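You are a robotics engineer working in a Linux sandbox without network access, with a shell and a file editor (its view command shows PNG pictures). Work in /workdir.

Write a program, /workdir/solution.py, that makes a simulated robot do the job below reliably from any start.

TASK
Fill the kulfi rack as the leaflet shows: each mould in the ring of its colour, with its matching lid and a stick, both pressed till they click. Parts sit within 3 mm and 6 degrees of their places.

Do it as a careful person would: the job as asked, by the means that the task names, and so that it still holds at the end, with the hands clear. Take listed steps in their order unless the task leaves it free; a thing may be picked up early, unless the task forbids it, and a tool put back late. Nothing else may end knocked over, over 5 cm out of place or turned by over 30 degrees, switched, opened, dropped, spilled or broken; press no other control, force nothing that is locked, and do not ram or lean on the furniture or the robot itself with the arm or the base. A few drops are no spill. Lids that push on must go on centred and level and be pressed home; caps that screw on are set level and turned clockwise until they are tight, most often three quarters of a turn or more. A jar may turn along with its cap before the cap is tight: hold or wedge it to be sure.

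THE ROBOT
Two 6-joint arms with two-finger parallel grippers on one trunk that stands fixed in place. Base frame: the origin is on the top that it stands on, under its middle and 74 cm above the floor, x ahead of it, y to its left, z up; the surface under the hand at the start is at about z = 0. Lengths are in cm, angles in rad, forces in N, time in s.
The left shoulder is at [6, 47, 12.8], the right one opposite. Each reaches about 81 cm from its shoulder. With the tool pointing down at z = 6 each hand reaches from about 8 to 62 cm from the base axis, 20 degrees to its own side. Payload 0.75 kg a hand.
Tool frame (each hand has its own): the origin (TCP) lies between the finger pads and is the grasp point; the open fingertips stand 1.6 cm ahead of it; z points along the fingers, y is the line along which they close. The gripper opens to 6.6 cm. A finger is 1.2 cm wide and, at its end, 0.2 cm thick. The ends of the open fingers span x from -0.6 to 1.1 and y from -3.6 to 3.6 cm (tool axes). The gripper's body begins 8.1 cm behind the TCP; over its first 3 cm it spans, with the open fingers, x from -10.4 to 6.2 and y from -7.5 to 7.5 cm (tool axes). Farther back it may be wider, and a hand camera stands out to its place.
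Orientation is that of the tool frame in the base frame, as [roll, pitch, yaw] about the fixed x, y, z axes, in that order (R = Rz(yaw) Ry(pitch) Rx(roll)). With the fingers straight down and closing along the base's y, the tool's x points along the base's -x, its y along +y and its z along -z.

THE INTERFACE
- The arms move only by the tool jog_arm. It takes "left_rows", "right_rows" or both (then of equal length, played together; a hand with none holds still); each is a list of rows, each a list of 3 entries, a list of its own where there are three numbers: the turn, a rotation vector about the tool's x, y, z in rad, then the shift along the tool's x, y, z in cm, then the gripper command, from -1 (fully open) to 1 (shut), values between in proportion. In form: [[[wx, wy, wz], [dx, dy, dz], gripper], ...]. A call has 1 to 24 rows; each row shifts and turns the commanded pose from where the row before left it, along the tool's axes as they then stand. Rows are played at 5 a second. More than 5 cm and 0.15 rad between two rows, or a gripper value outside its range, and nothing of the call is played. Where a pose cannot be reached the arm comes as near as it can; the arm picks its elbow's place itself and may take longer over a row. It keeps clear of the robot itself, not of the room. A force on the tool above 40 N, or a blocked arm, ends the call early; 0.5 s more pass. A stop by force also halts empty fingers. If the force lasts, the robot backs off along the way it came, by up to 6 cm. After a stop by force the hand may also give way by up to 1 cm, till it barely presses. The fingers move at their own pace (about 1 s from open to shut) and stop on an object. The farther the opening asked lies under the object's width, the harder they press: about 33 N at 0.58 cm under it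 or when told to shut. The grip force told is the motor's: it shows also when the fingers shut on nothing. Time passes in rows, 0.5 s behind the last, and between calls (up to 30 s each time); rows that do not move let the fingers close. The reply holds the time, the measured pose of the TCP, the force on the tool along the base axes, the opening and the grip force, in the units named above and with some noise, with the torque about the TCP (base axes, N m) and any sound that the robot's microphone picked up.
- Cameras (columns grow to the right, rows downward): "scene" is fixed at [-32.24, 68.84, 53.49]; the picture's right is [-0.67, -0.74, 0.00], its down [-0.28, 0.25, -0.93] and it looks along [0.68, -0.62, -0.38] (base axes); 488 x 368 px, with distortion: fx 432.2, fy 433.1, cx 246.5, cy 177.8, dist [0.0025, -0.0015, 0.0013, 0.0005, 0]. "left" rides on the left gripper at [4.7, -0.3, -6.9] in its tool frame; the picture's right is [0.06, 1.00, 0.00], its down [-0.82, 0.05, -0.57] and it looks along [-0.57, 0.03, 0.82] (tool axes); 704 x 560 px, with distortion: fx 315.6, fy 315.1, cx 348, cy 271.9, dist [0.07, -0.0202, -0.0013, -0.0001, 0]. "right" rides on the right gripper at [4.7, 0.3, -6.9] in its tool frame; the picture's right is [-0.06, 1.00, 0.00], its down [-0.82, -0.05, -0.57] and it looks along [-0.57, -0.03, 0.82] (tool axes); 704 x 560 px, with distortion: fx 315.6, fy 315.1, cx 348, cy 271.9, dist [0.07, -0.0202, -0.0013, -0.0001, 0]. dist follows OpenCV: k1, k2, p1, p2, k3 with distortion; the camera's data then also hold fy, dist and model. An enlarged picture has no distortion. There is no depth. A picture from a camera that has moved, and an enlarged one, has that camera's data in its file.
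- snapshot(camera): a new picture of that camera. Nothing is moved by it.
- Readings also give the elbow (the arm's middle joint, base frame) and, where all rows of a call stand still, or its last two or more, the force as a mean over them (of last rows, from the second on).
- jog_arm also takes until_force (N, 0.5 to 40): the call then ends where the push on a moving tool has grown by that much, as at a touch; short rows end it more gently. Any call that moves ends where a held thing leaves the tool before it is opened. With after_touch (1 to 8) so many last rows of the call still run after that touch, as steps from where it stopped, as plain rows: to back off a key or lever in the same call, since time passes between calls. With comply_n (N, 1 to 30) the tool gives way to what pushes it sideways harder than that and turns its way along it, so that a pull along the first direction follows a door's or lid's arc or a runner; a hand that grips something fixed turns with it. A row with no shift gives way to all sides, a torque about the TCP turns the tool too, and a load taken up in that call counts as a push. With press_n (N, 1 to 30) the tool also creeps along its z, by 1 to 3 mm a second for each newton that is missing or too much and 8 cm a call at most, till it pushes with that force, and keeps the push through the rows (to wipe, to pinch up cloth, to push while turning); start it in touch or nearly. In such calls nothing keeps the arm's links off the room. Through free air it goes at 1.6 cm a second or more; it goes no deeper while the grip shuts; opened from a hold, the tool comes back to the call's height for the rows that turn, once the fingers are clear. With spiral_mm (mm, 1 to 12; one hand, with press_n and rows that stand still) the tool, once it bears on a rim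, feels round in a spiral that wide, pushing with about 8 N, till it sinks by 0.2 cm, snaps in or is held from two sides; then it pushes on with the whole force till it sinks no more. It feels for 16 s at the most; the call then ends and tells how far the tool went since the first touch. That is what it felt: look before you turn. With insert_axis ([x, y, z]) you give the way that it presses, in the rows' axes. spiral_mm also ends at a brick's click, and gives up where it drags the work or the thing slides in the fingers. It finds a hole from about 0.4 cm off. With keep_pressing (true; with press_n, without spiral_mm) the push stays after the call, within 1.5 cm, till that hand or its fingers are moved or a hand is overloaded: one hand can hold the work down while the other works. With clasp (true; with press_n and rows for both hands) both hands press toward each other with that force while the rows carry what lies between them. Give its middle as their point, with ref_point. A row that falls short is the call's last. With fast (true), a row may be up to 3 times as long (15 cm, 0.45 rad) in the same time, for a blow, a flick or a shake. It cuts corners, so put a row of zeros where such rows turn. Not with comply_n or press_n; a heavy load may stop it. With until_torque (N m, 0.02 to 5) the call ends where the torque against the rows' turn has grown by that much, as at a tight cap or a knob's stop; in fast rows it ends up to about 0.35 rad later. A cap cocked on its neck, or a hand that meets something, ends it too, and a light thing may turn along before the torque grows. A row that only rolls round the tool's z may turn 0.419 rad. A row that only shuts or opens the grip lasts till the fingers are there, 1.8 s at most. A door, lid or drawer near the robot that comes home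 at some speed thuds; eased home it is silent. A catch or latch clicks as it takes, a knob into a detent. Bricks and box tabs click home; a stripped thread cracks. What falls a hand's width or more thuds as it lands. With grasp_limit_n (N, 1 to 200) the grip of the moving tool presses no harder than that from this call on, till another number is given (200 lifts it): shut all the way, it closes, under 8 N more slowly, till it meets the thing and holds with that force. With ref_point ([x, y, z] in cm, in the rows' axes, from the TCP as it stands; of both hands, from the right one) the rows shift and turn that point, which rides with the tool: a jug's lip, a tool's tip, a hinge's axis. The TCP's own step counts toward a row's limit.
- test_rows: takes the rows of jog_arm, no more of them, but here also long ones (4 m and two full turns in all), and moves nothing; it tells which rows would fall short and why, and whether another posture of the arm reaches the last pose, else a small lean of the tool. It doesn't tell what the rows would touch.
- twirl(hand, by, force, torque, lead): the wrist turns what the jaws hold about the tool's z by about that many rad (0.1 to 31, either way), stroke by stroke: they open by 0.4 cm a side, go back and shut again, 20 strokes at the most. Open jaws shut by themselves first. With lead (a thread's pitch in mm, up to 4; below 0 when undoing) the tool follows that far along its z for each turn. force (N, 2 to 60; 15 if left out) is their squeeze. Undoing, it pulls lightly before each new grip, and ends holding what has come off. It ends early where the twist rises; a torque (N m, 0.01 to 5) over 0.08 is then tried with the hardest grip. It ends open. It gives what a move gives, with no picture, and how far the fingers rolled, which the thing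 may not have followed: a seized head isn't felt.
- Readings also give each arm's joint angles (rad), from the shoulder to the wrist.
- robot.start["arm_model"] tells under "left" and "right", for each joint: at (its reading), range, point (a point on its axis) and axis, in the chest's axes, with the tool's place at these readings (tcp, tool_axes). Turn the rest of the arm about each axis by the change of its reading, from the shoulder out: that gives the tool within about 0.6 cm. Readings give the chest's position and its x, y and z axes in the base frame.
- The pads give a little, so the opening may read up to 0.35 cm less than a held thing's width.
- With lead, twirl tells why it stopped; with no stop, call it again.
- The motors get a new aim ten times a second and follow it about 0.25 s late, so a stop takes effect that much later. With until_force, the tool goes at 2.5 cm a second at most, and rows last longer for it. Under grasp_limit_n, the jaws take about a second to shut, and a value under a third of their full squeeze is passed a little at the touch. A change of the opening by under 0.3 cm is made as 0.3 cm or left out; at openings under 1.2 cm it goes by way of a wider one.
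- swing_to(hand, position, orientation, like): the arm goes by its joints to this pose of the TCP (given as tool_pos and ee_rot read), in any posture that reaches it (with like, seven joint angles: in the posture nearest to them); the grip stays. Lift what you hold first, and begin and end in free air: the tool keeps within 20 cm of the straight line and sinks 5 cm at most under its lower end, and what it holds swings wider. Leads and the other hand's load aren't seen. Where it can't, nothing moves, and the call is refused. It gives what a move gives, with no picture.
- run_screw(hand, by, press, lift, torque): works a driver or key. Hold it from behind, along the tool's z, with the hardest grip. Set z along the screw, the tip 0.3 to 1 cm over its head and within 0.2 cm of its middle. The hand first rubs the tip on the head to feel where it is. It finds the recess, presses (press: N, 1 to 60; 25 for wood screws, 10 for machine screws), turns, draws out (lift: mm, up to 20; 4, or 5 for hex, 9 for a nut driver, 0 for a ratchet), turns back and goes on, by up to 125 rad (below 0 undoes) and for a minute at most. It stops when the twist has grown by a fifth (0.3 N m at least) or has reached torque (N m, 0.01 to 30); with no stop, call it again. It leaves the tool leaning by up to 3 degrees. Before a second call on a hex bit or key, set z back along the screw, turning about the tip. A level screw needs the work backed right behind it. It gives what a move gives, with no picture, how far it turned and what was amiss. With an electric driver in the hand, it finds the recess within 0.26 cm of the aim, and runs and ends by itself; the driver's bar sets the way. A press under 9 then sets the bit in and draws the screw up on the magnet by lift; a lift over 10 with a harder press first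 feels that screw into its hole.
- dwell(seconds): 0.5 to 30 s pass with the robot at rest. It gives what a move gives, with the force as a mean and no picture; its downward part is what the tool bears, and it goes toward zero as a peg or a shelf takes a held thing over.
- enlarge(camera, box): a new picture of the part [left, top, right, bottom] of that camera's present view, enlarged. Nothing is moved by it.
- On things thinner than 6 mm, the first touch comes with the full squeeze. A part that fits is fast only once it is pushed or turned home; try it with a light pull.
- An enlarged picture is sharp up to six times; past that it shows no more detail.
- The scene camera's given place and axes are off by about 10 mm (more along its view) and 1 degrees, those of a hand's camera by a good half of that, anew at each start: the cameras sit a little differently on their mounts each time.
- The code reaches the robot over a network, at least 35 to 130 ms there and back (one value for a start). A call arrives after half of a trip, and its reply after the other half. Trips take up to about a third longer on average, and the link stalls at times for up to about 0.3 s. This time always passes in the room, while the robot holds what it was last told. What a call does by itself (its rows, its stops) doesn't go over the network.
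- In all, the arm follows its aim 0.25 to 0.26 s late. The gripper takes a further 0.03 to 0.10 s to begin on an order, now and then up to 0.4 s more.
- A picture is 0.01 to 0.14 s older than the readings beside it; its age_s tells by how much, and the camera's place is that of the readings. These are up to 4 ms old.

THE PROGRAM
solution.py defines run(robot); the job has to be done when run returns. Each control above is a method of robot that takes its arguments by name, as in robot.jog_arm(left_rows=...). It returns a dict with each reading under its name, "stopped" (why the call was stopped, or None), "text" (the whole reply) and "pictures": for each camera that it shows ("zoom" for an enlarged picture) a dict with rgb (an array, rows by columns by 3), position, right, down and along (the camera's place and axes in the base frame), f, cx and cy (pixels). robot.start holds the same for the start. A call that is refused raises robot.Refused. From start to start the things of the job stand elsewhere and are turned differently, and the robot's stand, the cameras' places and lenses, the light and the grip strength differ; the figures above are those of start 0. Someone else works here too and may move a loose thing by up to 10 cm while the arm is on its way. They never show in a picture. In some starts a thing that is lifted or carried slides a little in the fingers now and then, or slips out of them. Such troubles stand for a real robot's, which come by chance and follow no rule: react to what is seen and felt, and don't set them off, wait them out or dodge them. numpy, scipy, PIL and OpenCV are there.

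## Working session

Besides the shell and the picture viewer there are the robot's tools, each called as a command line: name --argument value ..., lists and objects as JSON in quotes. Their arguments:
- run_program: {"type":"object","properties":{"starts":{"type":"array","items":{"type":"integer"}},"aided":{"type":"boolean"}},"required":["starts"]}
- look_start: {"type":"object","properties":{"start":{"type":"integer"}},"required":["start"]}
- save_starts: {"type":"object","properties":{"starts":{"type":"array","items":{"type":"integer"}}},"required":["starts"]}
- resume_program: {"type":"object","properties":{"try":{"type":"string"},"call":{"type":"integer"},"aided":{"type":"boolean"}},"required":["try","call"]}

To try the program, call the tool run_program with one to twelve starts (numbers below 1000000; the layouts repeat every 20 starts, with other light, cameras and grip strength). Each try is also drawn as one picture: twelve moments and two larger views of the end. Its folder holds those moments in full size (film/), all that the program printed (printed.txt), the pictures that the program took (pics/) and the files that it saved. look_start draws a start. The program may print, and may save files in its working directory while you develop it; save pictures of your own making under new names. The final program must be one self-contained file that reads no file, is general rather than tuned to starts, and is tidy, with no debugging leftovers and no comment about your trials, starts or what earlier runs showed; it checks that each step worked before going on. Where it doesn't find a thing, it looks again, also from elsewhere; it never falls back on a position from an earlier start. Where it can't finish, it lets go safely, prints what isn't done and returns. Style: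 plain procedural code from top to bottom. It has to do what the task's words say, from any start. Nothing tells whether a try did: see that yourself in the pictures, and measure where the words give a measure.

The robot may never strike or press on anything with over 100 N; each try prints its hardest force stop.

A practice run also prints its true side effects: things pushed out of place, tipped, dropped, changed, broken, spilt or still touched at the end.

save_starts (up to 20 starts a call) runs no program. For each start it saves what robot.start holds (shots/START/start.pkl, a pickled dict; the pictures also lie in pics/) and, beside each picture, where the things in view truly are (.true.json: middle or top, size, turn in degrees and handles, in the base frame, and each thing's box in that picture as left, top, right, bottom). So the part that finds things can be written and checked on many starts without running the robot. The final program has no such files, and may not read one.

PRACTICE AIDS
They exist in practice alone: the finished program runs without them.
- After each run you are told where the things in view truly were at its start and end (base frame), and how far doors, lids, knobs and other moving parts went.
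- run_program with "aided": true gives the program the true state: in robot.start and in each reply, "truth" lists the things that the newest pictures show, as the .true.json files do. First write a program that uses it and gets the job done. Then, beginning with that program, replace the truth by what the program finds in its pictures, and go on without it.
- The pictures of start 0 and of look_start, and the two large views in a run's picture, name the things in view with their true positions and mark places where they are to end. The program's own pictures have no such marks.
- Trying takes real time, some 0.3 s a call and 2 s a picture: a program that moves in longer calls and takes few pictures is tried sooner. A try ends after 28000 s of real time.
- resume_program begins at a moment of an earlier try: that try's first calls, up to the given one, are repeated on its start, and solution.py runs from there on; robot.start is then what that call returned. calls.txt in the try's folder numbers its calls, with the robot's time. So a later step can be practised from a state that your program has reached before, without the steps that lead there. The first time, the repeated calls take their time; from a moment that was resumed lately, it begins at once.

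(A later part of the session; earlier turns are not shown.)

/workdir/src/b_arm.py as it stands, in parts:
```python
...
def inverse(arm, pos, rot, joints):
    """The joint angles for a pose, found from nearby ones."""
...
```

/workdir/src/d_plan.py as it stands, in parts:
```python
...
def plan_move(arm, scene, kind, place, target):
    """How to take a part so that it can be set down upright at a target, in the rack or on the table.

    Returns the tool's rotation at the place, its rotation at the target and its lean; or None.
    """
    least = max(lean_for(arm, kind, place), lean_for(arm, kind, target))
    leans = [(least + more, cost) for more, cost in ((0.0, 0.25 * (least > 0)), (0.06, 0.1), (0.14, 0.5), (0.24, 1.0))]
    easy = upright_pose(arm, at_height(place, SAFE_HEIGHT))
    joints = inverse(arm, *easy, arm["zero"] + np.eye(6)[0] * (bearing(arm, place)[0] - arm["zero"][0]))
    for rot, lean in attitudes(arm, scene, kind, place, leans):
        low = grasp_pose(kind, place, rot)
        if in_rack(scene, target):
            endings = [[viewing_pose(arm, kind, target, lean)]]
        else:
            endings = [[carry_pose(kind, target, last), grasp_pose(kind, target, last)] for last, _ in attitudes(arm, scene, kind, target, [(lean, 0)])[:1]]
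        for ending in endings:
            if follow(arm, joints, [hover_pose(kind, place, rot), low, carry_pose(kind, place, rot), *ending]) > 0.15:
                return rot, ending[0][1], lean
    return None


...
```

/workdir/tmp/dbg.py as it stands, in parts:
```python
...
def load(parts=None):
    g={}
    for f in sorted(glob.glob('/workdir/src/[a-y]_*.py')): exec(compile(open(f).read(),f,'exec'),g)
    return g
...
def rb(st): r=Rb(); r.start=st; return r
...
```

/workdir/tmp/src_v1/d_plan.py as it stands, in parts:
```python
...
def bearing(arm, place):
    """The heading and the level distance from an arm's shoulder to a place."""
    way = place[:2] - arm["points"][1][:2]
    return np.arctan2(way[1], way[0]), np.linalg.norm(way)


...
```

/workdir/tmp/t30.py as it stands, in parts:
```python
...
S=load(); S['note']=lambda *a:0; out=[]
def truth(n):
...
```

```bash
cd /workdir; cat src/c_spot.py src/z_dev.py tmp/build.py tmp/dbg.py tmp/n.py; ls runs
```

```text
def ring_place(scene, colour, height=RACK_TOP):
    pos, rot = scene["rack"]
    return pos + rot @ [*RINGS[colour], height - RACK_TOP]


def better(found, trial):
    """Of two fits, each (pose, support), the first one unless the second is clearly better."""
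    return trial if trial[1] > found[1] + 0.04 else found


def spot_part(view, contours_of, colour, place, span):
    """A standing part near where it was last seen, as (pose, support)."""
    spread = [0.5, 0.5, 0.5, 0.04, 0.04, 1e-4]
    found = [fit(view, contours_of, (place, EYE), colour, spread, (8, 5, 3, 2.5))]
    found += [item for height in (0, -0.6, 0.6) for item in search_parts(view, contours_of, colour, place + UP * height, span)]
    return polish(view, contours_of, max(found, key=lambda item: item[1]), colour, spread)


def spot_held(view, contours_of, colour, hold):
    """The held part's pose in the tool's axes, sought round the last one, as it may have slid or tipped; or None."""
    (pos, rot), spread = held_pose(view["tool"], hold), [0.5, 0.5, 0.5, 0.05, 0.05, 0.05]
    found = fit(view, contours_of, (pos, rot), colour, spread, (5, 3, 2.5))
    for tilt in (0.05, -0.05, 0.1, -0.1, 0.16, -0.16) if colour == "any" else ():
        found = better(found, fit(view, contours_of, (pos, turn(view["tool"][1][:, 1] * tilt) @ rot), colour, spread, (6, 3, 2.5)))
    for shift, tilt in ((0, 0), (-0.4, 0), (0.4, 0), (0, 0.15), (0, -0.15), (-0.9, 0)):
        if found[1] < 0.6:
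            guess = (pos + UP * shift, turn(view["tool"][1][:, 1] * tilt) @ rot)
            found = better(found, fit(view, contours_of, guess, colour, spread, (24, 12, 6, 3, 2.5)))
    return hold_of(view["tool"], found[0]) if found[1] > 0.35 else None


def spot_rack(view, scene, close):
    """Correct the rack's pose by this picture, only slightly if it is a close one; tells whether the rack was seen."""
    (pos, rot), levels = scene["rack"], scene["levels"]
    spread = [0.2, 0.2, 0.3, 0.01, 0.01, 0.01] if close else [0.7, 0.7, 0.7, 0.04, 0.04, 0.04]
    found = fit(view, rack_contours, (pos, rot), levels, spread, (12, 6, 3, 2.5), 1.0)
    for height in (0, -0.7, 0.7):
        if found[1] < 0.5:
            shifts = grid_round(UP * height, 1.2 if close else 2.6, 0.2)
            shift = shifts[shift_scores(view, rack_contours(view, (pos, rot), levels), shifts).argmax()]
            found = better(found, fit(view, rack_contours, (pos + shift, rot), levels, spread, (20, 12, 6, 3, 2.5), 1.0))
    note("rack", found[1])
    if found[1] > 0.28:
        scene["rack"] = found[0]
    return found[1] > 0.28


def spot_seat(view, scene, kind, colour):
    """The pose in which a part of this kind is at home in a ring, and whether what carries it there was seen."""
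    rot = scene["rack"][1]
    if kind == "mould":
        return (ring_place(scene, colour, SEAT), rot), False
    contours_of, below = (seated_contours, SEAT) if kind == "lid" else (covered_contours, SEAT - LID_DEPTH)
    guess = (ring_place(scene, colour, below), rot)
    pose, support = fit(view, contours_of, guess, colour, [0.15, 0.15, 0.15, 0.01, 0.01, 1e-4], (10, 6, 3, 2.5))
    pos, rot = pose if support > 0.3 else guess
    note("seat", support)
    return (pos + rot[:, 2] * (PARTS[kind]["seat"] - below), rot), support > 0.3


def spot_placed(view, scene, kind, colour):
    """The pose of the part of this kind that stands in a ring, or None if the picture shows none there."""
    seat = spot_seat(view, scene, kind, colour)[0]
    contours_of = {"mould": seated_contours, "lid": capping_contours, "stick": stick_contours}[kind]
    pose, support = spot_part(view, contours_of, "any" if kind == "stick" else colour, seat[0], 0.7)
    note("placed", kind, colour, support, pose[0] - seat[0])
    return pose if support > 0.5 and np.linalg.norm(pose[0] - seat[0]) < 1.0 else None

# ---- dev hooks
import pickle, traceback, time, base64, sys
np.set_printoptions(linewidth=200, suppress=True, precision=2)
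LOG = {"calls": [], "views": {}, "fits": [], "marks": {}, "n": 0, "notes": []}
class Proxy:
    def __init__(s, robot): s.r = robot; s.start = robot.start; s.Refused = robot.Refused
    def __getattr__(s, name):
        def call(**k):
            reply = getattr(s.r, name)(**k); LOG["n"] += 1
            f = sys._getframe(1); where = []
            while f and len(where) < 7: where.append(f"{f.f_code.co_name}:{f.f_lineno}"); f = f.f_back
            LOG["calls"].append((LOG["n"], name, k, {a: b for a, b in reply.items() if a != "pictures"}, where))
            if reply.get("stopped"): print("STOP", LOG["n"], reply["stopped"], where[1:5])
            return reply
        return call
_make_view, _fit, _run = make_view, fit, run
def make_view(arm, picture):
    view = _make_view(arm, picture); view["id"] = LOG["n"]
    LOG["views"][LOG["n"]] = dict(side=arm["side"], pic={k: v for k, v in picture.items() if k != "rgb"}, width=arm["width"], read=view["read"], mount_given=arm["mount_given"])
    return view
def fit(view, contours_of, pose, colour, spread, reaches=(12, 6, 3, 2.5), contrast_weight=2.0):
    out = _fit(view, contours_of, pose, colour, spread, reaches, contrast_weight)
    LOG["fits"].append(dict(id=view["id"], what=contours_of.__name__, start=pose, colour=dict(colour) if isinstance(colour, dict) else colour, spread=spread, reaches=reaches, pose=out[0], support=out[1],
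                            tool=view["tool"], camera=view["camera"], hidden=cv2.imencode(".png", view["hidden"])[1].tobytes(), by=sys._getframe(1).f_code.co_name))
    return out
def checkpoint(name, arms, scene):
    LOG["marks"][name] = pickle.dumps((LOG["n"], [{k: v for k, v in a.items() if k != "robot"} for a in arms], scene))
    pickle.dump(LOG, open("log.pkl", "wb"))
def run(robot):
    robot = Proxy(robot); t0 = time.process_time()
    try:
        if "STATE" in globals():
            LOG["n"], arms, scene = pickle.loads(base64.b64decode(STATE))
            arms[0]["robot"] = arms[1]["robot"] = robot
            resume(arms, scene)
        else:
            _run(robot)
    except Exception:
        print(traceback.format_exc()[-900:])
    print("cpu", round(time.process_time() - t0), "calls", LOG["n"])
    pickle.dump(LOG, open("log.pkl", "wb"))
def zoom(arm, point, half=110):
    v = look(arm); u = np.clip(project(v, point), [half, half * .8], [704 - half, 560 - half * .8])
    z = arm["robot"].enlarge(camera=arm["side"], box=[int(u[0] - half), int(u[1] - half * .8), int(u[0] + half), int(u[1] + half * .8)])
    return make_view(arm, z["pictures"]["zoom"])
def tell(tag, arm, r):
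    print(tag, LOG["n"], tool_pose(arm)[0], "lag", arm["aim"][0] - arm["read"][0], "F", arm["force"].round(0), arm["width"], {k: v for k, v in r.items() if not k.startswith(("left", "right", "chest", "t", "pic")) and v})
def truth(arm, word):
    r = arm["robot"].snapshot(camera=arm["side"]); make_view(arm, r["pictures"][arm["side"]])
    t = r.get("truth"); t = t["things"] if isinstance(t, dict) else t
    print("  truth", [(x["name"].split()[-1], x["centre"], x["tilt"]) for x in t or [] if word in x["name"]])
def note(*a):
    LOG["notes"].append((LOG["n"], *a))
    if a[0].startswith("RESULT") and not a[-1]: print(LOG["n"], *a)
def peek(arm, colour):
    look(arm)
import sys,glob,pickle,base64
# build.py [dev|final] [run mark resume_file]
mode=sys.argv[1]
s='\n'.join(open(f).read().rstrip('\n')+'\n' for f in sorted(glob.glob('/workdir/src/[a-y]_*.py')))
if mode=='dev':
    s+=open('/workdir/src/z_dev.py').read()
    if len(sys.argv)>2:
        m=pickle.load(open(f'/workdir/runs/{sys.argv[2]}/log.pkl','rb'))['marks'][sys.argv[3]]
        print('resume at call',pickle.loads(m)[0])
        s+=f'\nSTATE={base64.b64encode(m)!r}\n'+open(sys.argv[4]).read()
else:
    s=''.join(l for l in s.splitlines(True) if not l.strip().startswith(('checkpoint(','note(','peek(')))
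compile(s,'solution.py','exec'); open('/workdir/solution.py','w').write(s)
import pickle,sys,glob,os,time,json
import numpy as np,cv2
from PIL import Image
np.set_printoptions(linewidth=200,suppress=True,precision=2)
def load(parts=None):
    g={}
    for f in sorted(glob.glob('/workdir/src/[a-y]_*.py')): exec(compile(open(f).read(),f,'exec'),g)
    return g
class Rb: pass
def rb(st): r=Rb(); r.start=st; return r
def img(view): return (view['light']**(1/2.2)*255).astype(np.uint8).copy()
def draw(S,im,view,contours,col=(255,0,0)):
    for P,n,c in contours:
        if not len(P): continue
        U=S['project'](view,P); d,ok=S['find_edges'](view,c,U,n,2.5,2.0)
        for u,k,dd in zip(U,ok,d): cv2.circle(im,(int(round(u[0])),int(round(u[1]))),1,(0,255,255) if k and abs(dd)<.8 else col,-1)
    return im
from v import sheet
def getlog(run): 
    d=glob.glob(f'/workdir/runs/{run}*')[0]; L=pickle.load(open(d+'/log.pkl','rb')); L['dir']=d; fs=sorted([f for f in glob.glob(d+'/pics/*.png') if not os.path.basename(f).startswith('000')],key=lambda f:int(os.path.basename(f).split('_')[0])); L['files']=dict(zip(list(L['views'])[::-1],fs[::-1])); L['views']={k:v for k,v in L['views'].items() if v}; return L
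def getview(S,L,f):
    i=f['id'] if isinstance(f,dict) else f; v=L['views'][i]
    pic=dict(v['pic']); pic['rgb']=np.array(Image.open(L['files'][i]).convert('RGB'))
    arm=dict(mount_given=v['mount_given'],mount=v['mount_given'],width=v['width'],offset=np.zeros(3),skew=np.eye(3))
    view=S['make_view'](arm,pic)
    if isinstance(f,dict): view.update(tool=f['tool'],camera=f['camera'],hidden=cv2.imdecode(np.frombuffer(f['hidden'],np.uint8),0))
    return view
def show(S,L,ids,path='/workdir/tmp/a.png',cols=4,w=450,verbose=True,minsup=0.25):
    ims=[]
    for i in ids:
        fs=[f for f in L['fits'] if f['id']==i]; im=img(getview(S,L,i))
        for f in fs:
            if verbose: print(i,f['by'],f['what'][:5],f['colour'],f['pose'][0],np.degrees(f['pose'][1][:2,2]),round(f['support'],2))
            if f['support']<minsup: continue
            v=getview(S,L,f)
            for P,n,c in S[f['what']](v,f['pose'],f['colour']):
                if len(P): k=S['visible'](v,S['project'](v,P)); draw(S,im,v,[(P[k],n[k],c)])
        ims.append(im)
    sheet(ims,path,cols=cols,w=w,labels=list(ids))
import sys; sys.path.insert(0,'/workdir/tmp')
from dbg import *
L=getlog(sys.argv[1]); a,b=int(sys.argv[2]),int(sys.argv[3]); word=sys.argv[4] if len(sys.argv)>4 else None
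notes={}
for x in L['notes']: notes.setdefault(x[0],[]).append(x[1:])
last={}
for n,name,k,r,w in L['calls']:
    T=r.get('truth') or []; T=T['things'] if isinstance(T,dict) else T
    if not a<=n<=b: continue
    h='left' if 'left_rows' in k else 'right' if 'right_rows' in k else None
    ws=[x.split(':')[0] for x in w[1:4]]
    if name in('snapshot','enlarge'):
        fs=[f for f in L['fits'] if f['id']==n]; best={}
        for f in fs:
            key=(f['what'][:6],f['by'] if f['by'] not in('polish','search_parts') else 'spot')
            if key not in best or f['support']>best[key]['support']: best[key]=f
        print(n,'snap',ws[:2],' '.join(f"{k[0]}{f['pose'][0]}{np.degrees(f['pose'][1][:2,2]).round(0)}:{f['support']:.2f}" for k,f in best.items()))
        if word: print('      T',[(t['name'].split()[0][:2]+t['name'].split()[-1][0],t['centre'],t['tilt']) for t in T if any(x in t['name'] for x in word.split(',')) and (t['centre'][2]>5.5 or len(sys.argv)>5)])
    elif h: print(n,h[0],len(k[h+'_rows']),np.array(r[h+'_tool_pos']),np.array(r[h+'_force']).round(0),r[h+'_gripper_width'],(r['stopped'] or '')[:20],r.get('heard',''),ws[:2],*[' '.join(str(y) for y in x) for x in notes.get(n,[])])
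    else: print(n,name)
003_start1
004_start1
005_start1
005_start12
006_start1
007_start8
008_start1
009_start1
010_start1
011_start1
012_start1
013_start1
014_start1
015_start1
016_start1
017_start1
017_start8
018_start0
018_start1
018_start14
018_start9
019_start102
019_start103
019_start104
019_start105
019_start106
019_start107
019_start110
019_start112
019_start113
019_start115
019_start116
019_start119
```

```bash
cd /workdir; timeout 550 python3 tmp/t30.py | head -40
```

```text
0 Lmg:17/0>g Lmp:13/10>p Lmy:13/0>y Lmb:0/0>b Lmo:0/0>o Rlo:0/20>o Rlp:3/-120>p Rlb:0/0>b Rly:3/40>y Rlg:0/40>g Rsa:9/0>o Rsa:3/0>p Rsa:0/0>b Rsa:0/0>y Rsa:0/10>g 1s
1 Lmb:21/0>b Lmg:21/0>g Lmo:5/0>o Lmy:0/0>y Lmp:0/0>p Rlg:41/-100>g Rly:35/-50>y Rlp:31/-110>p Rlb:21/-40>b Rlo:17/20>o Rsa:21/0>o Lsa:15/0>g Rsa:39/20>y Rsa:37/20>p Rsa:27/0>b Rsa:21/0>o 1s
2 Lmg:7/0>g Lmb:0/0>b Lmy:0/0>y Lmo:0/0>o Lmp:0/0>p Rlp:41/-90>p Rly:39/-70>y Rlg:36/-140>g Rlo:23/-30>o Rlb:21/30>b Rsa:27/0>b Lsa:0/0>p Rsa:27/0>b Lsa:0/0>y Rsa:27/0>b Lsa:0/0>g Rsa:29/0>o Rsa:27/0>b 1s
3 Lmp:0/0>p Lmy:0/0>y Lmg:0/0>g Lmo:0/0>o Lmb:0/0>b Llo:43/20>o Rlp:41/-120>p Rlb:30/130>b Rly:27/-70>y Rlg:15/-140>g Rsa:19/0>g Lsa:0/0>o Rsa:19/0>g Lsa:0/0>p Rsa:37/20>b Rsa:31/0>y Rsa:19/0>g 3s
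4 Lmo:21/0>o Lmp:19/0>p Lmb:9/0>b Lmy:0/0>y Lmg:0/0>g Rlg:36/-140>g Rlb:35/-50>b Rly:19/20>y Rlo:16/0>o Rlp:0/50>p Rsa:23/0>o Lsa:17/0>g Rsa:41/20>b Rsa:25/0>y Rsa:23/0>o Rsa:7/0>p 1s
5 Lmp:17/0>p Lmo:15/0>o Lmy:0/0>y Lmb:0/0>b Lmg:0/0>g Rlb:41/-40>b Rlg:37/-110>g Rlo:22/-20>o Rly:23/30>y Rlp:7/-130>p Rsa:13/0>p Lsa:11/0>b Rsa:13/0>p Lsa:11/0>g Rsa:31/0>o Rsa:27/0>y Rsa:13/0>p 1s
6 Lmp:0/0>p Lmy:0/0>y Lmo:0/0>o Lmg:0/0>g Lmb:0/0>b Rlo:30/-20>o Llb:27/-20>b Rlp:17/-140>p Rlg:17/-140>g Rly:15/0>y Rsa:37/20>o Rsa:37/20>b Rsa:21/0>p Rsa:21/0>g Rsa:21/0>y 1s
7 Lmg:0/0>g Lmb:0/0>b Lmy:0/0>y Lmo:0/0>o Lmp:0/0>p Rlp:22/-140>42,4 Llp:9/30>p Rlo:29/-50>o Rly:26/20>y Rlb:13/0>b Rlg:13/-140>g Rsa:17/0>g Lsa:0/0>p Rsa:35/10>o Rsa:33/0>y Rsa:17/0>b Rsa:17/0>g 2s
8 Lmg:31/0>g Lmy:21/0>y Lmp:13/0>p Lmb:11/0>b Lmo:0/0>o [lp there is n] Rlo:39/-30>o Rly:33/-70>y Rlb:19/40>b Rlg:15/-130>g Rsa:21/0>g Lsa:25/0>p Rsa:21/0>g Lsa:25/0>o Rsa:37/20>y Rsa:25/0>b Rsa:21/0>g 3s
9 Lmp:9/0>p Lmo:0/0>o Lmy:0/0>y Lmb:0/0>b Lmg:0/0>g Rlb:31/-30>b Rlg:23/-120>g Rlo:23/-20>o Rly:13/0>y Rlp:0/50>p Rsa:37/10>b Rsa:29/0>g Rsa:27/0>o Rsa:17/0>y Rsa:9/0>p 1s
10 Lmo:0/0>o Lmb:0/0>b Lmp:0/0>p Lmy:0/0>y Lmg:0/0>g Rlg:23/-130>40,4 Llg:4/10>g Rlb:29/-50>b Rly:29/-40>y Rlp:13/-130>p Rlo:13/-10>o Rsa:17/0>o Lsa:0/0>g Rsa:35/10>b Rsa:35/10>y Rsa:19/0>p Rsa:17/0>o 2s
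11 Lmp:11/0>p Lmo:0/0>o Lmy:0/0>y Lmb:0/0>b Lmg:0/0>g Rlb:30/40>b Rlo:27/-20>o Rlg:21/-120>g Rly:15/0>y Rlp:9/-130>p Rsa:39/20>b Rsa:33/0>o Rsa:27/0>g Rsa:19/0>y Rsa:15/0>p 1s
12 Lmg:17/0>g Lmb:9/0>b Lmy:0/0>y Lmo:0/0>o Lmp:0/0>p Rlp:46/-80>p Rly:43/-70>y Rlg:39/-90>g Rlo:26/-30>o Rlb:23/-30>b Rsa:29/0>b Lsa:5/0>p Rsa:29/0>b Lsa:5/0>y Rsa:29/0>b Lsa:13/0>g Rsa:33/0>o Rsa:29/0>b 5s
13 Lmg:0/0>g Lmb:0/0>b Lmo:0/0>o Lmy:0/0>y Lmp:0/0>p Rlp:33/-90>p Rly:29/-70>y Rlg:24/-140>g Rlo:15/-10>o Rlb:11/0>b Rsa:37/20>p Rsa:33/0>y Rsa:33/0>g Rsa:19/0>o Rsa:17/0>b 1s
14 Lmo:11/0>o Lmb:0/0>b Lmp:0/0>p Lmy:0/0>y Lmg:0/0>g Rlg:45/-90>g Rlb:33/-50>b Rly:25/-30>y Rlo:13/-20>o Rlp:5/-130>p Rsa:19/0>o Lsa:5/0>g Rsa:37/20>b Rsa:29/0>y Rsa:19/0>o Rsa:11/0>p 3s
15 Lmp:19/0>p Lmo:0/0>o Lmy:0/0>y Lmb:0/0>b Lmg:0/0>g Rlb:30/40>b Rlo:28/-20>o Rlg:17/-130>g Rly:15/0>y Rlp:15/-130>p Rsa:37/10>b Rsa:35/10>o Rsa:23/0>g Rsa:21/0>y Rsa:19/0>p 1s
16 Lmp:9/0>p Lmo:0/0>o Lmy:0/0>y Lmb:0/0>b Lmg:0/0>g Rlb:37/-40>b Rlg:31/-120>g Rlo:22/-20>o Rly:17/20>y Rlp:5/-130>p Rsa:41/20>b Rsa:37/20>g Rsa:29/0>o Rsa:23/0>y Rsa:11/0>p 1s
17 Lmp:0/0>p Lmy:0/0>y Lmo:0/0>o Lmg:0/0>g Lmb:0/0>b Llo:31/20>o Llb:19/-30>b Rlp:20/-140>p Rly:15/20>y Rlg:11/-130>g Rsa:39/20>o Rsa:33/0>b Rsa:27/0>p Rsa:21/0>y [sg missing in] 1s
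18 Lmp:0/0>p Lmy:0/0>y Lmg:0/0>g Lmo:0/0>o Lmb:0/0>b Rlo:32/-20>o Rlp:25/-130>p Rlb:25/30>b Rly:15/30>y Rlg:7/-140>g Rsa:39/20>o Rsa:31/0>p Rsa:31/0>b Rsa:21/0>y Rsa:13/0>g 1s
19 Lmb:0/0>b Lmo:0/0>o Lmg:0/0>g Lmy:0/0>y Lmp:0/0>p Rlg:33/-140>g Rly:23/-40>y Rlp:15/-140>p Rlb:15/0>b Rlo:16/-20>o Rsa:39/10>g Rsa:29/0>y Rsa:21/0>p Rsa:19/0>b Rsa:11/0>o 1s
```

```bash
cd /workdir; cat > tmp/t31.py <<'E'
import sys; sys.argv=sys.argv[:1]+sys.argv[1:]
src=open('tmp/t30.py').read().split("for n in map(int")[0]; exec(src)
for n,col in ((8,'pink'),(12,'pink'),(14,'green'),(3,'orange'),(7,'pink'),(10,'green')):
    st=pickle.load(open(f'shots/{n}/start.pkl','rb')); sc=truth(n); arms=[S['make_arm'](rb(st),s) for s in('left','right')]
    sc['waiting']['mould']=[]; sc['levels']=dict.fromkeys(S['RINGS'],1)
    place=[p for c,p in sc['waiting']['lid'] if c==col][0]; tg=S['ring_place'](sc,col)
    print(n,'rack',sc['rack'][0][:2],np.degrees(np.arctan2(sc['rack'][1][1,0],sc['rack'][1][0,0])).round(),'place',place[:2],'tg',tg[:2],'lids',[p[:2].round().tolist() for c,p in sc['waiting']['lid']],'sticks',np.mean([p[:2] for c,p in sc['waiting']['stick']],0))
    for sp in S['halfway_spots'](arms,sc,'lid'):
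        print('  ',sp[:2],[round(np.degrees(S['lean_for'](a,'lid',sp))) for a in arms],S['plan_move'](arms[1],sc,'lid',place,sp) is not None,S['plan_move'](arms[0],sc,'lid',sp,tg) is not None,end=';')
    print()
E
python3 tmp/t31.py | head -40
```

```text
8 rack [41.7  6.8] -109.0 place [ 38.2 -18.8] tg [47.29 12.91] lids [[38.0, -19.0], [25.0, -12.0], [29.0, -19.0], [43.0, -12.0], [34.0, -12.0]] sticks [ 33.6  -25.68]
   [20.  0.] [0, 0] True False;   [18.  0.] [0, 0] True False;   [22.  0.] [0, 0] True False;   [16.  0.] [0, 0] True False;   [14.  0.] [0, 0] True False;   [20.  2.] [0, 0] True False;   [18.  2.] [0, 0] True False;   [22.  2.] [0, 0] True False;   [16.  2.] [0, 0] True False;   [16. -2.] [0, 0] True False;   [24.  2.] [0, 0] True False;   [14.  2.] [0, 0] True False;
12 rack [37.4 10.8] -42.0 place [ 38.4 -16.2] tg [33.96 18.34] lids [[38.0, -16.0], [25.0, -10.0], [29.0, -16.0], [43.0, -10.0], [34.0, -10.0]] sticks [ 33.9  -23.12]
   [16.  0.] [0, 0] True False;   [14.  0.] [0, 0] True False;   [20.  2.] [0, 0] True False;   [18.  2.] [0, 0] True False;   [16.  2.] [0, 0] True False;   [14. -2.] [0, 0] True False;   [14.  2.] [0, 0] True False;   [20.  4.] [0, 0] True False;   [18.  4.] [0, 0] True False;   [22.  4.] [0, 0] True False;   [16.  4.] [0, 0] True False;   [24.  4.] [0, 2] True False;
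14 rack [33.8  8. ] 58.0 place [ 28.3 -18.7] tg [35.03 16.19] lids [[37.0, -19.0], [24.0, -12.0], [28.0, -19.0], [42.0, -13.0], [33.0, -12.0]] sticks [ 32.58 -25.72]
   [16.  0.] [0, 0] True False;   [14.  0.] [0, 0] True False;   [16. -2.] [0, 0] True False;   [16.  2.] [0, 0] True False;   [14. -2.] [0, 0] True False;   [14.  2.] [0, 0] True False;   [16.  4.] [0, 0] True False;   [14. -4.] [0, 0] True False;   [14.  4.] [0, 0] True False;   [18.  6.] [0, 2] True False;   [16.  6.] [0, 0] True False;   [14.  6.] [0, 0] True False;
3 rack [32.5 12.7] -162.0 place [ 41.7 -12.5] tg [35.09 17.01] lids [[38.0, -19.0], [24.0, -13.0], [28.0, -19.0], [42.0, -12.0], [33.0, -12.0]] sticks [ 33.   -25.84]
   [18.  0.] [0, 0] True False;   [16.  0.] [0, 0] True False;   [14.  0.] [0, 0] True False;   [18.  2.] [0, 0] True False;   [16. -2.] [0, 0] True False;   [16.  2.] [0, 0] True False;   [14. -2.] [0, 0] True False;   [14.  2.] [0, 0] True False;   [18.  4.] [0, 0] True False;   [32.  0.] [0, 0] True False;   [16.  4.] [0, 0] True False;   [14. -4.] [0, 0] True False;
7 rack [26.2 11.7] -82.0 place [ 38.5 -15.2] tg [28.41 19.69] lids [[38.0, -15.0], [26.0, -8.0], [30.0, -14.0], [43.0, -9.0], [34.0, -8.0]] sticks [ 33.4 -21.7]
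   [14.  0.] [0, 0] True False;   [14. -2.] [0, 0] True False;   [14.  2.] [0, 0] True False;   [14.  4.] [0, 0] True False;   [14.  6.] [0, 0] True False;   [14.  8.] [0, 6] True False;   [14. 10.] [0, 10] True False;   [40.  4.] [4, 20] False True;   [42.  4.] [6, 22] True True;   [40.  6.] [0, 24] False True;   [44.  4.] [10, 26] False True;   [42.  6.] [2, 26] False True;
10 rack [29.  10.8] 39.0 place [ 28.6 -16.4] tg [32.83 18.15] lids [[38.0, -16.0], [24.0, -10.0], [29.0, -16.0], [41.0, -9.0], [32.0, -10.0]] sticks [ 33.7  -22.84]
   [16.  0.] [0, 0] True False;   [14.  0.] [0, 0] True False;   [14. -2.] [0, 0] True False;   [14.  2.] [0, 0] True False;   [40.  4.] [4, 20] True True;   [42.  4.] [6, 22] True True;   [44.  4.] [10, 26] True True;   [42.  6.] [2, 26] False True;   [44.  6.] [6, 30] False True;   [44.  8.] [2, 34] False True;
```

View /workdir/shots/8/pics/000_scene.png

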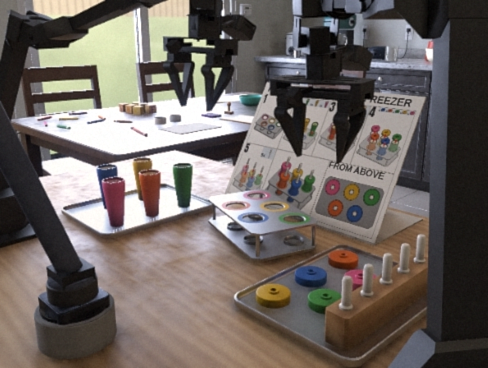

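```bash
cd /workdir; cat > tmp/t32.py <<'E'
import sys
src=open('tmp/t30.py').read().split("for n in map(int")[0]; exec(src)
n,col=8,'pink'
st=pickle.load(open(f'shots/{n}/start.pkl','rb')); sc=truth(n); arms=[S['make_arm'](rb(st),s) for s in('left','right')]
print(np.degrees(arms[0]['range']).round(), np.degrees(arms[1]['range']).round(), arms[0]['points'], arms[0]['axes'])
sc['waiting']['mould']=[]; sc['levels']=dict.fromkeys(S['RINGS'],1)
tg=S['ring_place'](sc,col); arm=arms[0]
for sp in ([20,0,-.1],[24,2,-.1],[24,10,-.1],[26,12,-.1]):
    sp=np.array(sp,float); lean=S['lean_for'](arm,'lid',tg); print(sp,np.degrees(lean),np.degrees(S['bearing'](arm,sp)[0]))
    easy=S['upright_pose'](arm,S['at_height'](sp,20)); j=S['inverse'](arm,*easy,arm['zero']+np.eye(6)[0]*(S['bearing'](arm,sp)[0]-arm['zero'][0])); print(np.degrees(j))
    for rot,l in S['attitudes'](arm,sc,'lid',sp,[(lean,0)])[:4]:
        ps=[S['hover_pose']('lid',sp,rot),S['grasp_pose']('lid',sp,rot),S['carry_pose']('lid',sp,rot),S['viewing_pose'](arm,'lid',tg,l)]
        print('   ',[round(S['follow'](arm,j,ps[:k]),2) for k in (1,2,3,4)],np.degrees(S['inverse'](arm,*ps[1],j)))
E
python3 tmp/t32.py | head -60
```

```text
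[[-175.  175.]
 [-104.   70.]
 [   2.  178.]
 [-175.  175.]
 [-105.  126.]
 [-175.  175.]] [[-175.  175.]
 [-104.   70.]
 [   2.  178.]
 [-175.  175.]
 [-105.  126.]
 [-175.  175.]] [[ 5.98 47.01  8.  ]
 [ 5.98 47.01 12.8 ]
 [14.28 31.96 38.11]
 [23.39 15.46 44.79]
 [27.94  7.21 48.13]
 [27.83  7.36 37.66]] [[ 0.    0.   -1.  ]
 [ 0.88  0.48  0.  ]
 [ 0.88  0.48  0.  ]
 [-0.46  0.83 -0.33]
 [ 0.88  0.48 -0.  ]
 [ 0.01 -0.01  1.  ]]
[20.   0.  -0.1] 0.0 -73.39360849828576
[ 73.39  11.95  79.88   0.01  88.24 359.95]
    [-1.0, -1.0, -1.0, -1.0] [ 73.39  34.78  79.07   0.01  66.21 359.95]
    [-1.0, -1.0, -1.0, -1.0] [ 73.32  34.77  79.09   0.01  66.2  369.87]
    [-1.0, -1.0, -1.0, -1.0] [ 73.47  34.77  79.08  -0.    66.2  350.03]
    [-1.0, -1.0, -1.0, -1.0] [ 73.24  34.74  79.15   0.02  66.17 379.79]
[24.   2.  -0.1] 0.0 -68.18103464319125
[ 68.18  11.95  79.87   0.01  88.24 359.95]
    [-1.0, -1.0, -1.0, -1.0] [ 67.96  33.64  81.13   0.03  65.29 389.72]
    [-1.0, -1.0, -1.0, -1.0] [ 67.89  33.57  81.25   0.04  65.23 399.65]
    [-1.0, -1.0, -1.0, -1.0] [ 68.03  33.69  81.03   0.02  65.33 379.79]
    [-1.0, -1.0, -1.0, -1.0] [ 68.61  33.29  81.75  -0.04  64.99 290.4 ]
[24.  10.  -0.1] 0.0 -64.03876073788709
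[ 64.04  10.28  82.19   0.01  87.59 359.95]
    [-1.0, -1.0, -1.0, -1.0] [ 64.04  21.56 102.03   0.01  56.46 359.95]
    [-1.0, -1.0, -1.0, -1.0] [ 63.95  21.55 102.05   0.02  56.45 369.86]
    [-1.0, -1.0, -1.0, -1.0] [ 64.13  21.56 102.05  -0.    56.45 350.05]
    [-1.0, -1.0, -1.0, -1.0] [ 64.22  21.53 102.09  -0.01  56.43 340.14]
[26.  12.  -0.1] 0.0 -60.23749736591905
[ 60.24   8.64  84.42   0.01  87.   359.95]
    [-1.0, -1.0, -1.0, -1.0] [ 60.65  20.06 104.51  -0.04  55.46 310.39]
    [-1.0, -1.0, -1.0, -1.0] [ 60.71  19.98 104.65  -0.04  55.4  300.45]
    [-1.0, -1.0, -1.0, -1.0] [ 60.33  20.26 104.19  -0.    55.61 350.05]
    [-1.0, -1.0, -1.0, -1.0] [ 60.42  20.24 104.23  -0.01  55.59 340.15]
```

```bash
cd /workdir; python3 - <<'E'
p='src/d_plan.py'; s=open(p).read()
s=s.replace('''    joints = inverse(arm, *easy, arm["zero"] + np.eye(6)[0] * (bearing(arm, place)[0] - arm["zero"][0]))''','''    joints = inverse(arm, *easy, np.array([arm["axes"][0][2] * bearing(arm, place)[0], 0, 1.5, 0, 1.6, 0]))''')
open(p,'w').write(s)
E
timeout 550 python3 tmp/t30.py | cut -d' ' -f1,7-30 | head -40
```

```text
0 Rlo:0/20>o Rlp:3/-120>p Rlb:0/0>b Rly:3/40>y Rlg:0/40>g Rsa:9/0>o Rsa:3/0>p Rsa:0/0>b Rsa:0/0>y Rsa:0/10>g 1s
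1 Llg:37/-20>g Lly:17/10>y Rlp:31/-110>p Rlb:21/-40>b Rlo:17/20>o Rsa:21/0>o Lsa:15/0>g Rsa:39/20>y Rsa:37/20>p Rsa:27/0>b Rsa:21/0>o 1s
2 Rlp:41/-90>p Lly:23/10>y Rlg:36/-140>g Rlo:23/-30>o Rlb:21/30>b Rsa:27/0>b Lsa:0/0>p Rsa:27/0>b Lsa:0/0>y Rsa:27/0>b Lsa:0/0>g Rsa:29/0>o Rsa:27/0>b 2s
3 Rlo:14/-10>18,0 Llo:0/-40>o Rlp:41/-120>p Llb:33/-20>b Lly:25/0>y Rlg:15/-140>g Rsa:19/0>g Lsa:0/0>o Rsa:19/0>g Lsa:0/0>p Rsa:37/20>b Rsa:31/0>y Rsa:19/0>g 2s
4 Rlg:36/-140>g Rlb:35/-50>b Rly:19/20>y Rlo:16/0>o Rlp:0/50>p Rsa:7/-10>p Lsa:15/0>g Rsa:41/20>b Rsa:25/0>y Rsa:23/0>o Rsa:7/0>p 1s
5 Rlb:41/-40>b Rlg:37/-110>g Rlo:22/-20>o Lly:23/20>y Rlp:7/-130>p Rsa:13/0>p Lsa:11/0>b Rsa:13/0>p Lsa:11/0>g Rsa:31/0>o Rsa:27/0>y Rsa:13/0>p 2s
6 Rlo:30/-20>o Llb:27/-20>b Rlp:17/-140>p Rlg:17/-140>g Rly:15/0>y Rsa:37/20>o Rsa:37/20>b Rsa:21/0>p Rsa:21/0>g Rsa:21/0>y 1s
7 Rlp:0/40>14,0 Llp:0/80>p Rlo:29/-50>o Lly:15/20>y Rlb:13/0>b Rlg:13/-140>g Rsa:17/0>g Lsa:0/0>p Rsa:35/10>o Rsa:33/0>y Rsa:17/0>b Rsa:17/0>g 1s
8 Rlp:0/50>20,0 Llp:0/0>p Rlo:39/-40>o Lly:25/10>y Rlb:19/30>b Rlg:15/-140>g Rsa:21/0>g Lsa:25/0>p Rsa:21/0>g Lsa:25/0>o Rsa:37/20>y Rsa:25/0>b Rsa:21/0>g 2s
9 Rlb:31/-30>b Rlg:23/-120>g Rlo:23/-20>o Rly:13/0>y Rlp:0/50>p Rsa:37/10>b Rsa:29/0>g Rsa:27/0>o Rsa:17/0>y Rsa:9/0>p 1s
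10 Llg:37/-10>g Llb:25/-20>b Lly:19/0>y Rlp:13/-130>p Rlo:13/-10>o Rsa:17/0>o Lsa:0/0>g Rsa:35/10>b Rsa:35/10>y Rsa:19/0>p Rsa:17/0>o 1s
11 Rlb:30/40>b Rlo:27/-20>o Rlg:21/-120>g Rly:15/0>y Rlp:9/-130>p Rsa:39/20>b Rsa:33/0>o Rsa:27/0>g Rsa:19/0>y Rsa:15/0>p 1s
12 Rlp:0/40>16,0 Llp:0/0>p Lly:19/10>y Llg:39/-20>g Rlo:26/-30>o Rlb:23/-30>b Rsa:29/0>b Lsa:5/0>p Rsa:29/0>b Lsa:5/0>y Rsa:29/0>b Lsa:13/0>g Rsa:33/0>o Rsa:29/0>b 2s
13 Rlp:33/-90>p Lly:19/20>y Rlg:24/-140>g Rlo:15/-10>o Rlb:11/0>b Rsa:37/20>p Rsa:33/0>y Rsa:33/0>g Rsa:19/0>o Rsa:17/0>b 1s
14 Rlg:0/40>16,0 Llg:0/-60>g Llb:30/10>b Lly:22/-10>y Rlo:13/-20>o Rlp:5/-130>p Rsa:11/-10>p Lsa:0/0>g Rsa:37/20>b Rsa:29/0>y Rsa:19/0>o Rsa:11/0>p 1s
15 Llb:31/10>b Rlo:28/-20>o Rlg:17/-130>g Rly:15/0>y Rlp:15/-130>p Rsa:37/10>b Rsa:35/10>o Rsa:23/0>g Rsa:21/0>y Rsa:19/0>p 1s
16 Rlb:37/-40>b Rlg:31/-120>g Rlo:22/-20>o Rly:17/20>y Rlp:5/-130>p Rsa:41/20>b Rsa:37/20>g Rsa:29/0>o Rsa:23/0>y Rsa:11/0>p 1s
17 Llo:31/20>o Llb:19/-30>b Rlp:20/-140>p Lly:7/0>y Rlg:11/-130>g Rsa:39/20>o Rsa:33/0>b Rsa:27/0>p Rsa:21/0>y [sg missing in] 1s
18 Rlo:32/-20>o Rlp:25/-130>p Rlb:25/30>b Rly:15/30>y Rlg:7/-140>g Rsa:39/20>o Rsa:31/0>p Rsa:31/0>b Rsa:21/0>y Rsa:13/0>g 1s
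19 Rlg:33/-140>g Lly:23/10>y Rlp:15/-140>p Rlb:15/0>b Rlo:16/-20>o Rsa:39/10>g Rsa:29/0>y Rsa:21/0>p Rsa:19/0>b Rsa:11/0>o 1s
```

```bash
cd /workdir; python3 tmp/build.py dev
```

```text
(no output)
```

run_program --starts '[108,102,110,119]' --aided true

```text
start 108: the program ran to its end; ended at 809 s after 730 calls; force stops 0; side effects: none; picture: runs/020_start108/film.png
truly, at the start (base frame, cm): kulfi rack middle [41.7, 6.8, 2.8], turned -109.0 degrees; pink kulfi mould middle [24.3, 31.0, 5.3], turned -92.0 degrees; yellow kulfi mould middle [37.6, 41.0, 5.3], turned -92.0 degrees; green kulfi mould middle [41.2, 30.4, 5.3], turned -92.0 degrees; orange kulfi mould middle [32.7, 30.7, 5.3], turned -92.0 degrees; blue kulfi mould middle [28.6, 41.3, 5.3], turned -92.0 degrees; pink mould lid middle [38.2, -18.8, 1.2], turned -91.0 degrees; kulfi stick middle [24.0, -25.6, 4.9], turned -91.0 degrees; yellow mould lid middle [25.0, -12.3, 1.2], turned -91.0 degrees; kulfi stick middle [28.8, -25.6, 4.9], turned -91.0 degrees; green mould lid middle [29.2, -18.8, 1.2], turned -91.0 degrees; kulfi stick middle [33.6, -25.7, 4.9], turned -91.0 degrees; orange mould lid middle [42.6, -12.5, 1.2], turned -91.0 degrees; kulfi stick middle [38.4, -25.7, 4.9], turned -91.0 degrees; blue mould lid middle [33.8, -12.4, 1.2], turned -91.0 degrees; kulfi stick middle [43.2, -25.8, 4.9], turned -91.0 degrees
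truly, at the end (base frame, cm): kulfi rack middle [41.7, 6.8, 2.8], turned -109.0 degrees; pink kulfi mould middle [24.3, 31.0, 5.3], turned -92.0 degrees; yellow kulfi mould middle [37.6, 41.0, 5.3], turned -92.0 degrees; green kulfi mould middle [42.8, 28.8, 5.3], turned -100.0 degrees; orange kulfi mould middle [32.8, 30.7, 5.3], turned -92.0 degrees; blue kulfi mould middle [28.7, 41.3, 5.3], turned -92.0 degrees; pink mould lid middle [38.2, -18.8, 1.2], turned -91.0 degrees; kulfi stick middle [24.0, -25.6, 4.9], turned -91.0 degrees; yellow mould lid middle [25.0, -12.3, 1.2], turned -91.0 degrees; kulfi stick middle [28.8, -25.6, 4.9], turned -91.0 degrees; green mould lid middle [29.2, -18.8, 1.2], turned -91.0 degrees; kulfi stick middle [33.6, -25.7, 4.9], turned -91.0 degrees; orange mould lid middle [42.6, -12.5, 1.2], turned -91.0 degrees; kulfi stick middle [38.4, -25.7, 4.9], turned -91.0 degrees; blue mould lid middle [33.8, -12.4, 1.2], turned -91.0 degrees; kulfi stick middle [43.2, -25.8, 4.9], turned -91.0 degrees
e held True False
287 RESULT set in mould green seat False held True False
295 RESULT set in mould green seat False held True False
311 RESULT put in mould green False
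333 RESULT set in mould green seat False held True False
341 RESULT set in mould green seat False held True False
349 RESULT set in mould green seat False held True False
357 RESULT set in mould green seat False held True False
365 RESULT set in mould green seat False held True False
380 RESULT put in mould green False
402 RESULT set in mould green seat False held True False
410 RESULT set in mould green seat False held True False
418 RESULT set in mould green seat False held True False
426 RESULT set in mould green seat False held True False
434 RESULT set in mould green seat False held True False
450 RESULT put in mould green False
469 RESULT set in mould green seat False held True False
477 RESULT set in mould green seat False held True False
485 RESULT set in mould green seat False held True False
493 RESULT set in mould green seat False held True False
501 RESULT set in mould green seat False held True False
516 RESULT put in mould green False
535 RESULT set in mould green seat False held True False
543 RESULT set in mould green seat False held True False
551 RESULT set in mould green seat False held True False
559 RESULT set in mould green seat False held True False
567 RESULT set in mould green seat False held True False
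582 RESULT put in mould green False
606 RESULT set in mould green seat False held True False
614 RESULT set in mould green seat False held True False
622 RESULT set in mould green seat False held True False
630 RESULT set in mould green seat False held True False
638 RESULT set in mould green seat False held True False
652 RESULT put in mould green False
677 RESULT set in mould green seat False held True False
685 RESULT set in mould green seat False held True False
693 RESULT set in mould green seat False held True False
701 RESULT set in mould green seat False held True False
709 RESULT set in mould green seat False held True False
725 RESULT put in mould green False
Stopped: the mould for the green ring could not be set in.
Not done: pink ring: no mould; yellow ring: no mould; green ring: no mould; orange ring: no mould; blue ring: no mould; pink ring: no lid; yellow ring: no lid; green ring: no lid; orange ring: no lid; blue ring: no lid; pink ring: no stick; yellow ring: no stick; green ring: no stick; orange ring: no stick; blue ring: no stick
cpu 113 calls 730

start 102: the program ran to its end; ended at 1056 s after 1121 calls; force stops 0; side effects: none; picture: runs/020_start102/film.png
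truly, at the start (base frame, cm): kulfi rack middle [33.5, 11.3, 2.8], turned -29.0 degrees; pink kulfi mould middle [24.5, 31.0, 5.3], turned -90.0 degrees; yellow kulfi mould middle [37.5, 41.5, 5.3], turned -90.0 degrees; green kulfi mould middle [41.5, 31.0, 5.3], turned -90.0 degrees; orange kulfi mould middle [33.0, 31.0, 5.3], turned -90.0 degrees; blue kulfi mould middle [28.5, 41.5, 5.3], turned -90.0 degrees; pink mould lid middle [37.2, -18.5, 1.2], turned -93.0 degrees; kulfi stick middle [22.8, -24.7, 4.9], turned -93.0 degrees; yellow mould lid middle [24.2, -11.5, 1.2], turned -93.0 degrees; kulfi stick middle [27.6, -24.9, 4.9], turned -93.0 degrees; green mould lid middle [28.2, -18.0, 1.2], turned -93.0 degrees; kulfi stick middle [32.4, -25.1, 4.9], turned -93.0 degrees; orange mould lid middle [41.8, -12.3, 1.2], turned -93.0 degrees; kulfi stick middle [37.2, -25.4, 4.9], turned -93.0 degrees; blue mould lid middle [33.0, -11.9, 1.2], turned -93.0 degrees; kulfi stick middle [42.0, -25.6, 4.9], turned -93.0 degrees
truly, at the end (base frame, cm): kulfi rack middle [33.5, 11.3, 2.8], turned -29.0 degrees; pink kulfi mould middle [28.4, 17.9, 5.8], turned -101.0 degrees; yellow kulfi mould middle [35.2, 14.1, 5.8], turned -129.0 degrees; green kulfi mould middle [41.7, 10.5, 5.8], turned -112.0 degrees; orange kulfi mould middle [28.6, 10.3, 5.8], turned -117.0 degrees; blue kulfi mould middle [35.3, 6.6, 5.8], turned -135.0 degrees; pink mould lid middle [28.4, 17.9, 10.5], turned 25.0 degrees; kulfi stick middle [28.4, 17.9, 11.2], turned -92.0 degrees; yellow mould lid middle [35.2, 14.1, 10.5], turned -77.0 degrees; kulfi stick middle [41.7, 10.5, 11.2], turned -89.0 degrees; green mould lid middle [41.7, 10.5, 10.5], turned 49.0 degrees; kulfi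 stick middle [35.2, 14.1, 11.2], turned -32.0 degrees; orange mould lid middle [28.6, 10.3, 10.5], turned -49.0 degrees; kulfi stick middle [28.6, 10.3, 11.2], turned -119.0 degrees; blue mould lid middle [35.3, 6.6, 10.5], turned -120.0 degrees; kulfi stick middle [35.3, 6.6, 11.2], turned -63.0 degrees
595 RESULT set in stick green seat True held True False
613 RESULT set in stick green seat True held True False
630 RESULT set in stick green seat True held True False
648 RESULT set in stick green seat True held True False
665 RESULT set in stick green seat True held True False
693 RESULT put in stick green False
722 RESULT set in stick green seat True held True False
739 RESULT set in stick green seat True held True False
829 RESULT set in stick yellow seat True held True False
850 RESULT set in stick yellow seat True held True False
863 RESULT set in stick yellow seat True held True False
880 RESULT set in stick yellow seat True held True False
893 RESULT set in stick yellow seat True held True False
917 RESULT put in stick yellow False
The rack is filled, and all lids and sticks have clicked.
cpu 52 calls 1121

start 110: the program ran to its end; ended at 748 s after 755 calls; force stops 0; side effects: none; picture: runs/020_start110/film.png
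truly, at the start (base frame, cm): kulfi rack middle [29.0, 10.8, 2.8], turned 39.0 degrees; pink kulfi mould middle [24.5, 31.0, 5.3], turned -90.0 degrees; yellow kulfi mould middle [37.5, 41.5, 5.3], turned -90.0 degrees; green kulfi mould middle [41.5, 31.0, 5.3], turned -90.0 degrees; orange kulfi mould middle [33.0, 31.0, 5.3], turned -90.0 degrees; blue kulfi mould middle [28.5, 41.5, 5.3], turned -90.0 degrees; pink mould lid middle [37.6, -15.6, 1.2], turned -85.0 degrees; kulfi stick middle [24.1, -23.7, 4.9], turned -85.0 degrees; yellow mould lid middle [23.7, -10.4, 1.2], turned -85.0 degrees; kulfi stick middle [28.9, -23.3, 4.9], turned -85.0 degrees; green mould lid middle [28.6, -16.4, 1.2], turned -85.0 degrees; kulfi stick middle [33.7, -22.8, 4.9], turned -85.0 degrees; orange mould lid middle [41.3, -8.8, 1.2], turned -85.0 degrees; kulfi stick middle [38.5, -22.4, 4.9], turned -85.0 degrees; blue mould lid middle [32.5, -9.6, 1.2], turned -85.0 degrees; kulfi stick middle [43.3, -22.0, 4.9], turned -85.0 degrees
truly, at the end (base frame, cm): kulfi rack middle [29.0, 10.8, 2.8], turned 39.0 degrees; pink kulfi mould middle [21.0, 8.6, 5.8], turned -118.0 degrees; yellow kulfi mould middle [27.0, 13.4, 5.8], turned -138.0 degrees; green kulfi mould middle [32.9, 18.1, 5.8], turned -118.0 degrees; orange kulfi mould middle [28.1, 5.8, 5.8], turned -122.0 degrees; blue kulfi mould middle [34.0, 10.7, 5.8], turned -126.0 degrees; pink mould lid middle [21.0, 8.6, 10.5], turned 74.0 degrees; kulfi stick middle [32.9, 18.1, 11.2], turned -31.0 degrees; yellow mould lid middle [27.0, 13.4, 10.5], turned -70.0 degrees; green mould lid middle [32.9, 18.1, 10.5], turned -51.0 degrees; kulfi stick middle [27.0, 13.4, 11.2], turned -70.0 degrees; orange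 mould lid middle [28.1, 5.8, 10.5], turned -68.0 degrees; kulfi stick middle [21.0, 8.6, 11.2], turned -62.0 degrees; blue mould lid middle [34.0, 10.7, 10.5], turned -63.0 degrees; kulfi stick middle [28.1, 5.8, 11.2], turned -77.0 degrees; teal t-shirt middle [36.1, -45.2, 3.2], its own corners (two of the hem, then the upper outer ends) [[36.5, -53.1, 0.1], [35.7, -45.9, 0.1], [45.9, -40.3, 0.1], [28.4, -50.7, 0.1]], the middle of its top edge [38.3, -36.8, 0.5], 20% lying open
631 RESULT set in stick orange seat True held True False
646 RESULT set in stick orange seat True held True False
The rack is filled, and all lids and sticks have clicked.
cpu 43 calls 755

start 119: the program ran to its end; ended at 728 s after 754 calls; force stops 0; side effects: none; picture: runs/020_start119/film.png
truly, at the start (base frame, cm): kulfi rack middle [21.6, 9.8, 2.8], turned 14.0 degrees; pink kulfi mould middle [19.7, 30.7, 5.3], turned -102.0 degrees; yellow kulfi mould middle [34.6, 38.3, 5.3], turned -102.0 degrees; green kulfi mould middle [36.4, 27.2, 5.3], turned -102.0 degrees; orange kulfi mould middle [28.1, 29.0, 5.3], turned -102.0 degrees; blue kulfi mould middle [25.8, 40.1, 5.3], turned -102.0 degrees; pink mould lid middle [33.7, -18.9, 1.2], turned -91.0 degrees; kulfi stick middle [19.5, -25.6, 4.9], turned -91.0 degrees; yellow mould lid middle [20.6, -12.3, 1.2], turned -91.0 degrees; kulfi stick middle [24.3, -25.7, 4.9], turned -91.0 degrees; green mould lid middle [24.7, -18.8, 1.2], turned -91.0 degrees; kulfi stick middle [29.1, -25.7, 4.9], turned -91.0 degrees; orange mould lid middle [38.2, -12.6, 1.2], turned -91.0 degrees; kulfi stick middle [33.9, -25.8, 4.9], turned -91.0 degrees; blue mould lid middle [29.4, -12.5, 1.2], turned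 -91.0 degrees; kulfi stick middle [38.7, -25.9, 4.9], turned -91.0 degrees
truly, at the end (base frame, cm): kulfi rack middle [21.6, 9.8, 2.8], turned 14.0 degrees; pink kulfi mould middle [13.5, 11.1, 5.8], turned -127.0 degrees; yellow kulfi mould middle [20.8, 13.1, 5.8], turned -147.0 degrees; green kulfi mould middle [28.2, 15.0, 5.8], turned -122.0 degrees; orange kulfi mould middle [18.7, 5.6, 5.8], turned -133.0 degrees; blue kulfi mould middle [26.0, 7.5, 5.8], turned -139.0 degrees; pink mould lid middle [13.5, 11.1, 10.5], turned 97.0 degrees; kulfi stick middle [28.2, 15.0, 11.2], turned -92.0 degrees; yellow mould lid middle [20.8, 13.1, 10.5], turned -103.0 degrees; kulfi stick middle [20.8, 13.1, 11.2], turned -54.0 degrees; green mould lid middle [28.2, 15.0, 10.5], turned 22.0 degrees; kulfi stick middle [13.5, 11.1, 11.2], turned -51.0 degrees; orange mould lid middle [18.7, 5.6, 10.5], turned 157.0 degrees; kulfi stick middle [26.0, 7.5, 11.2], turned -66.0 degrees; blue mould lid middle [26.0, 7.5, 10.5], turned -78.0 degrees; kulfi stick middle [18.7, 5.6, 11.2], turned -52.0 degrees
272 RESULT set in lid yellow seat True held True False
The rack is filled, and all lids and sticks have clicked.
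cpu 38 calls 754
```

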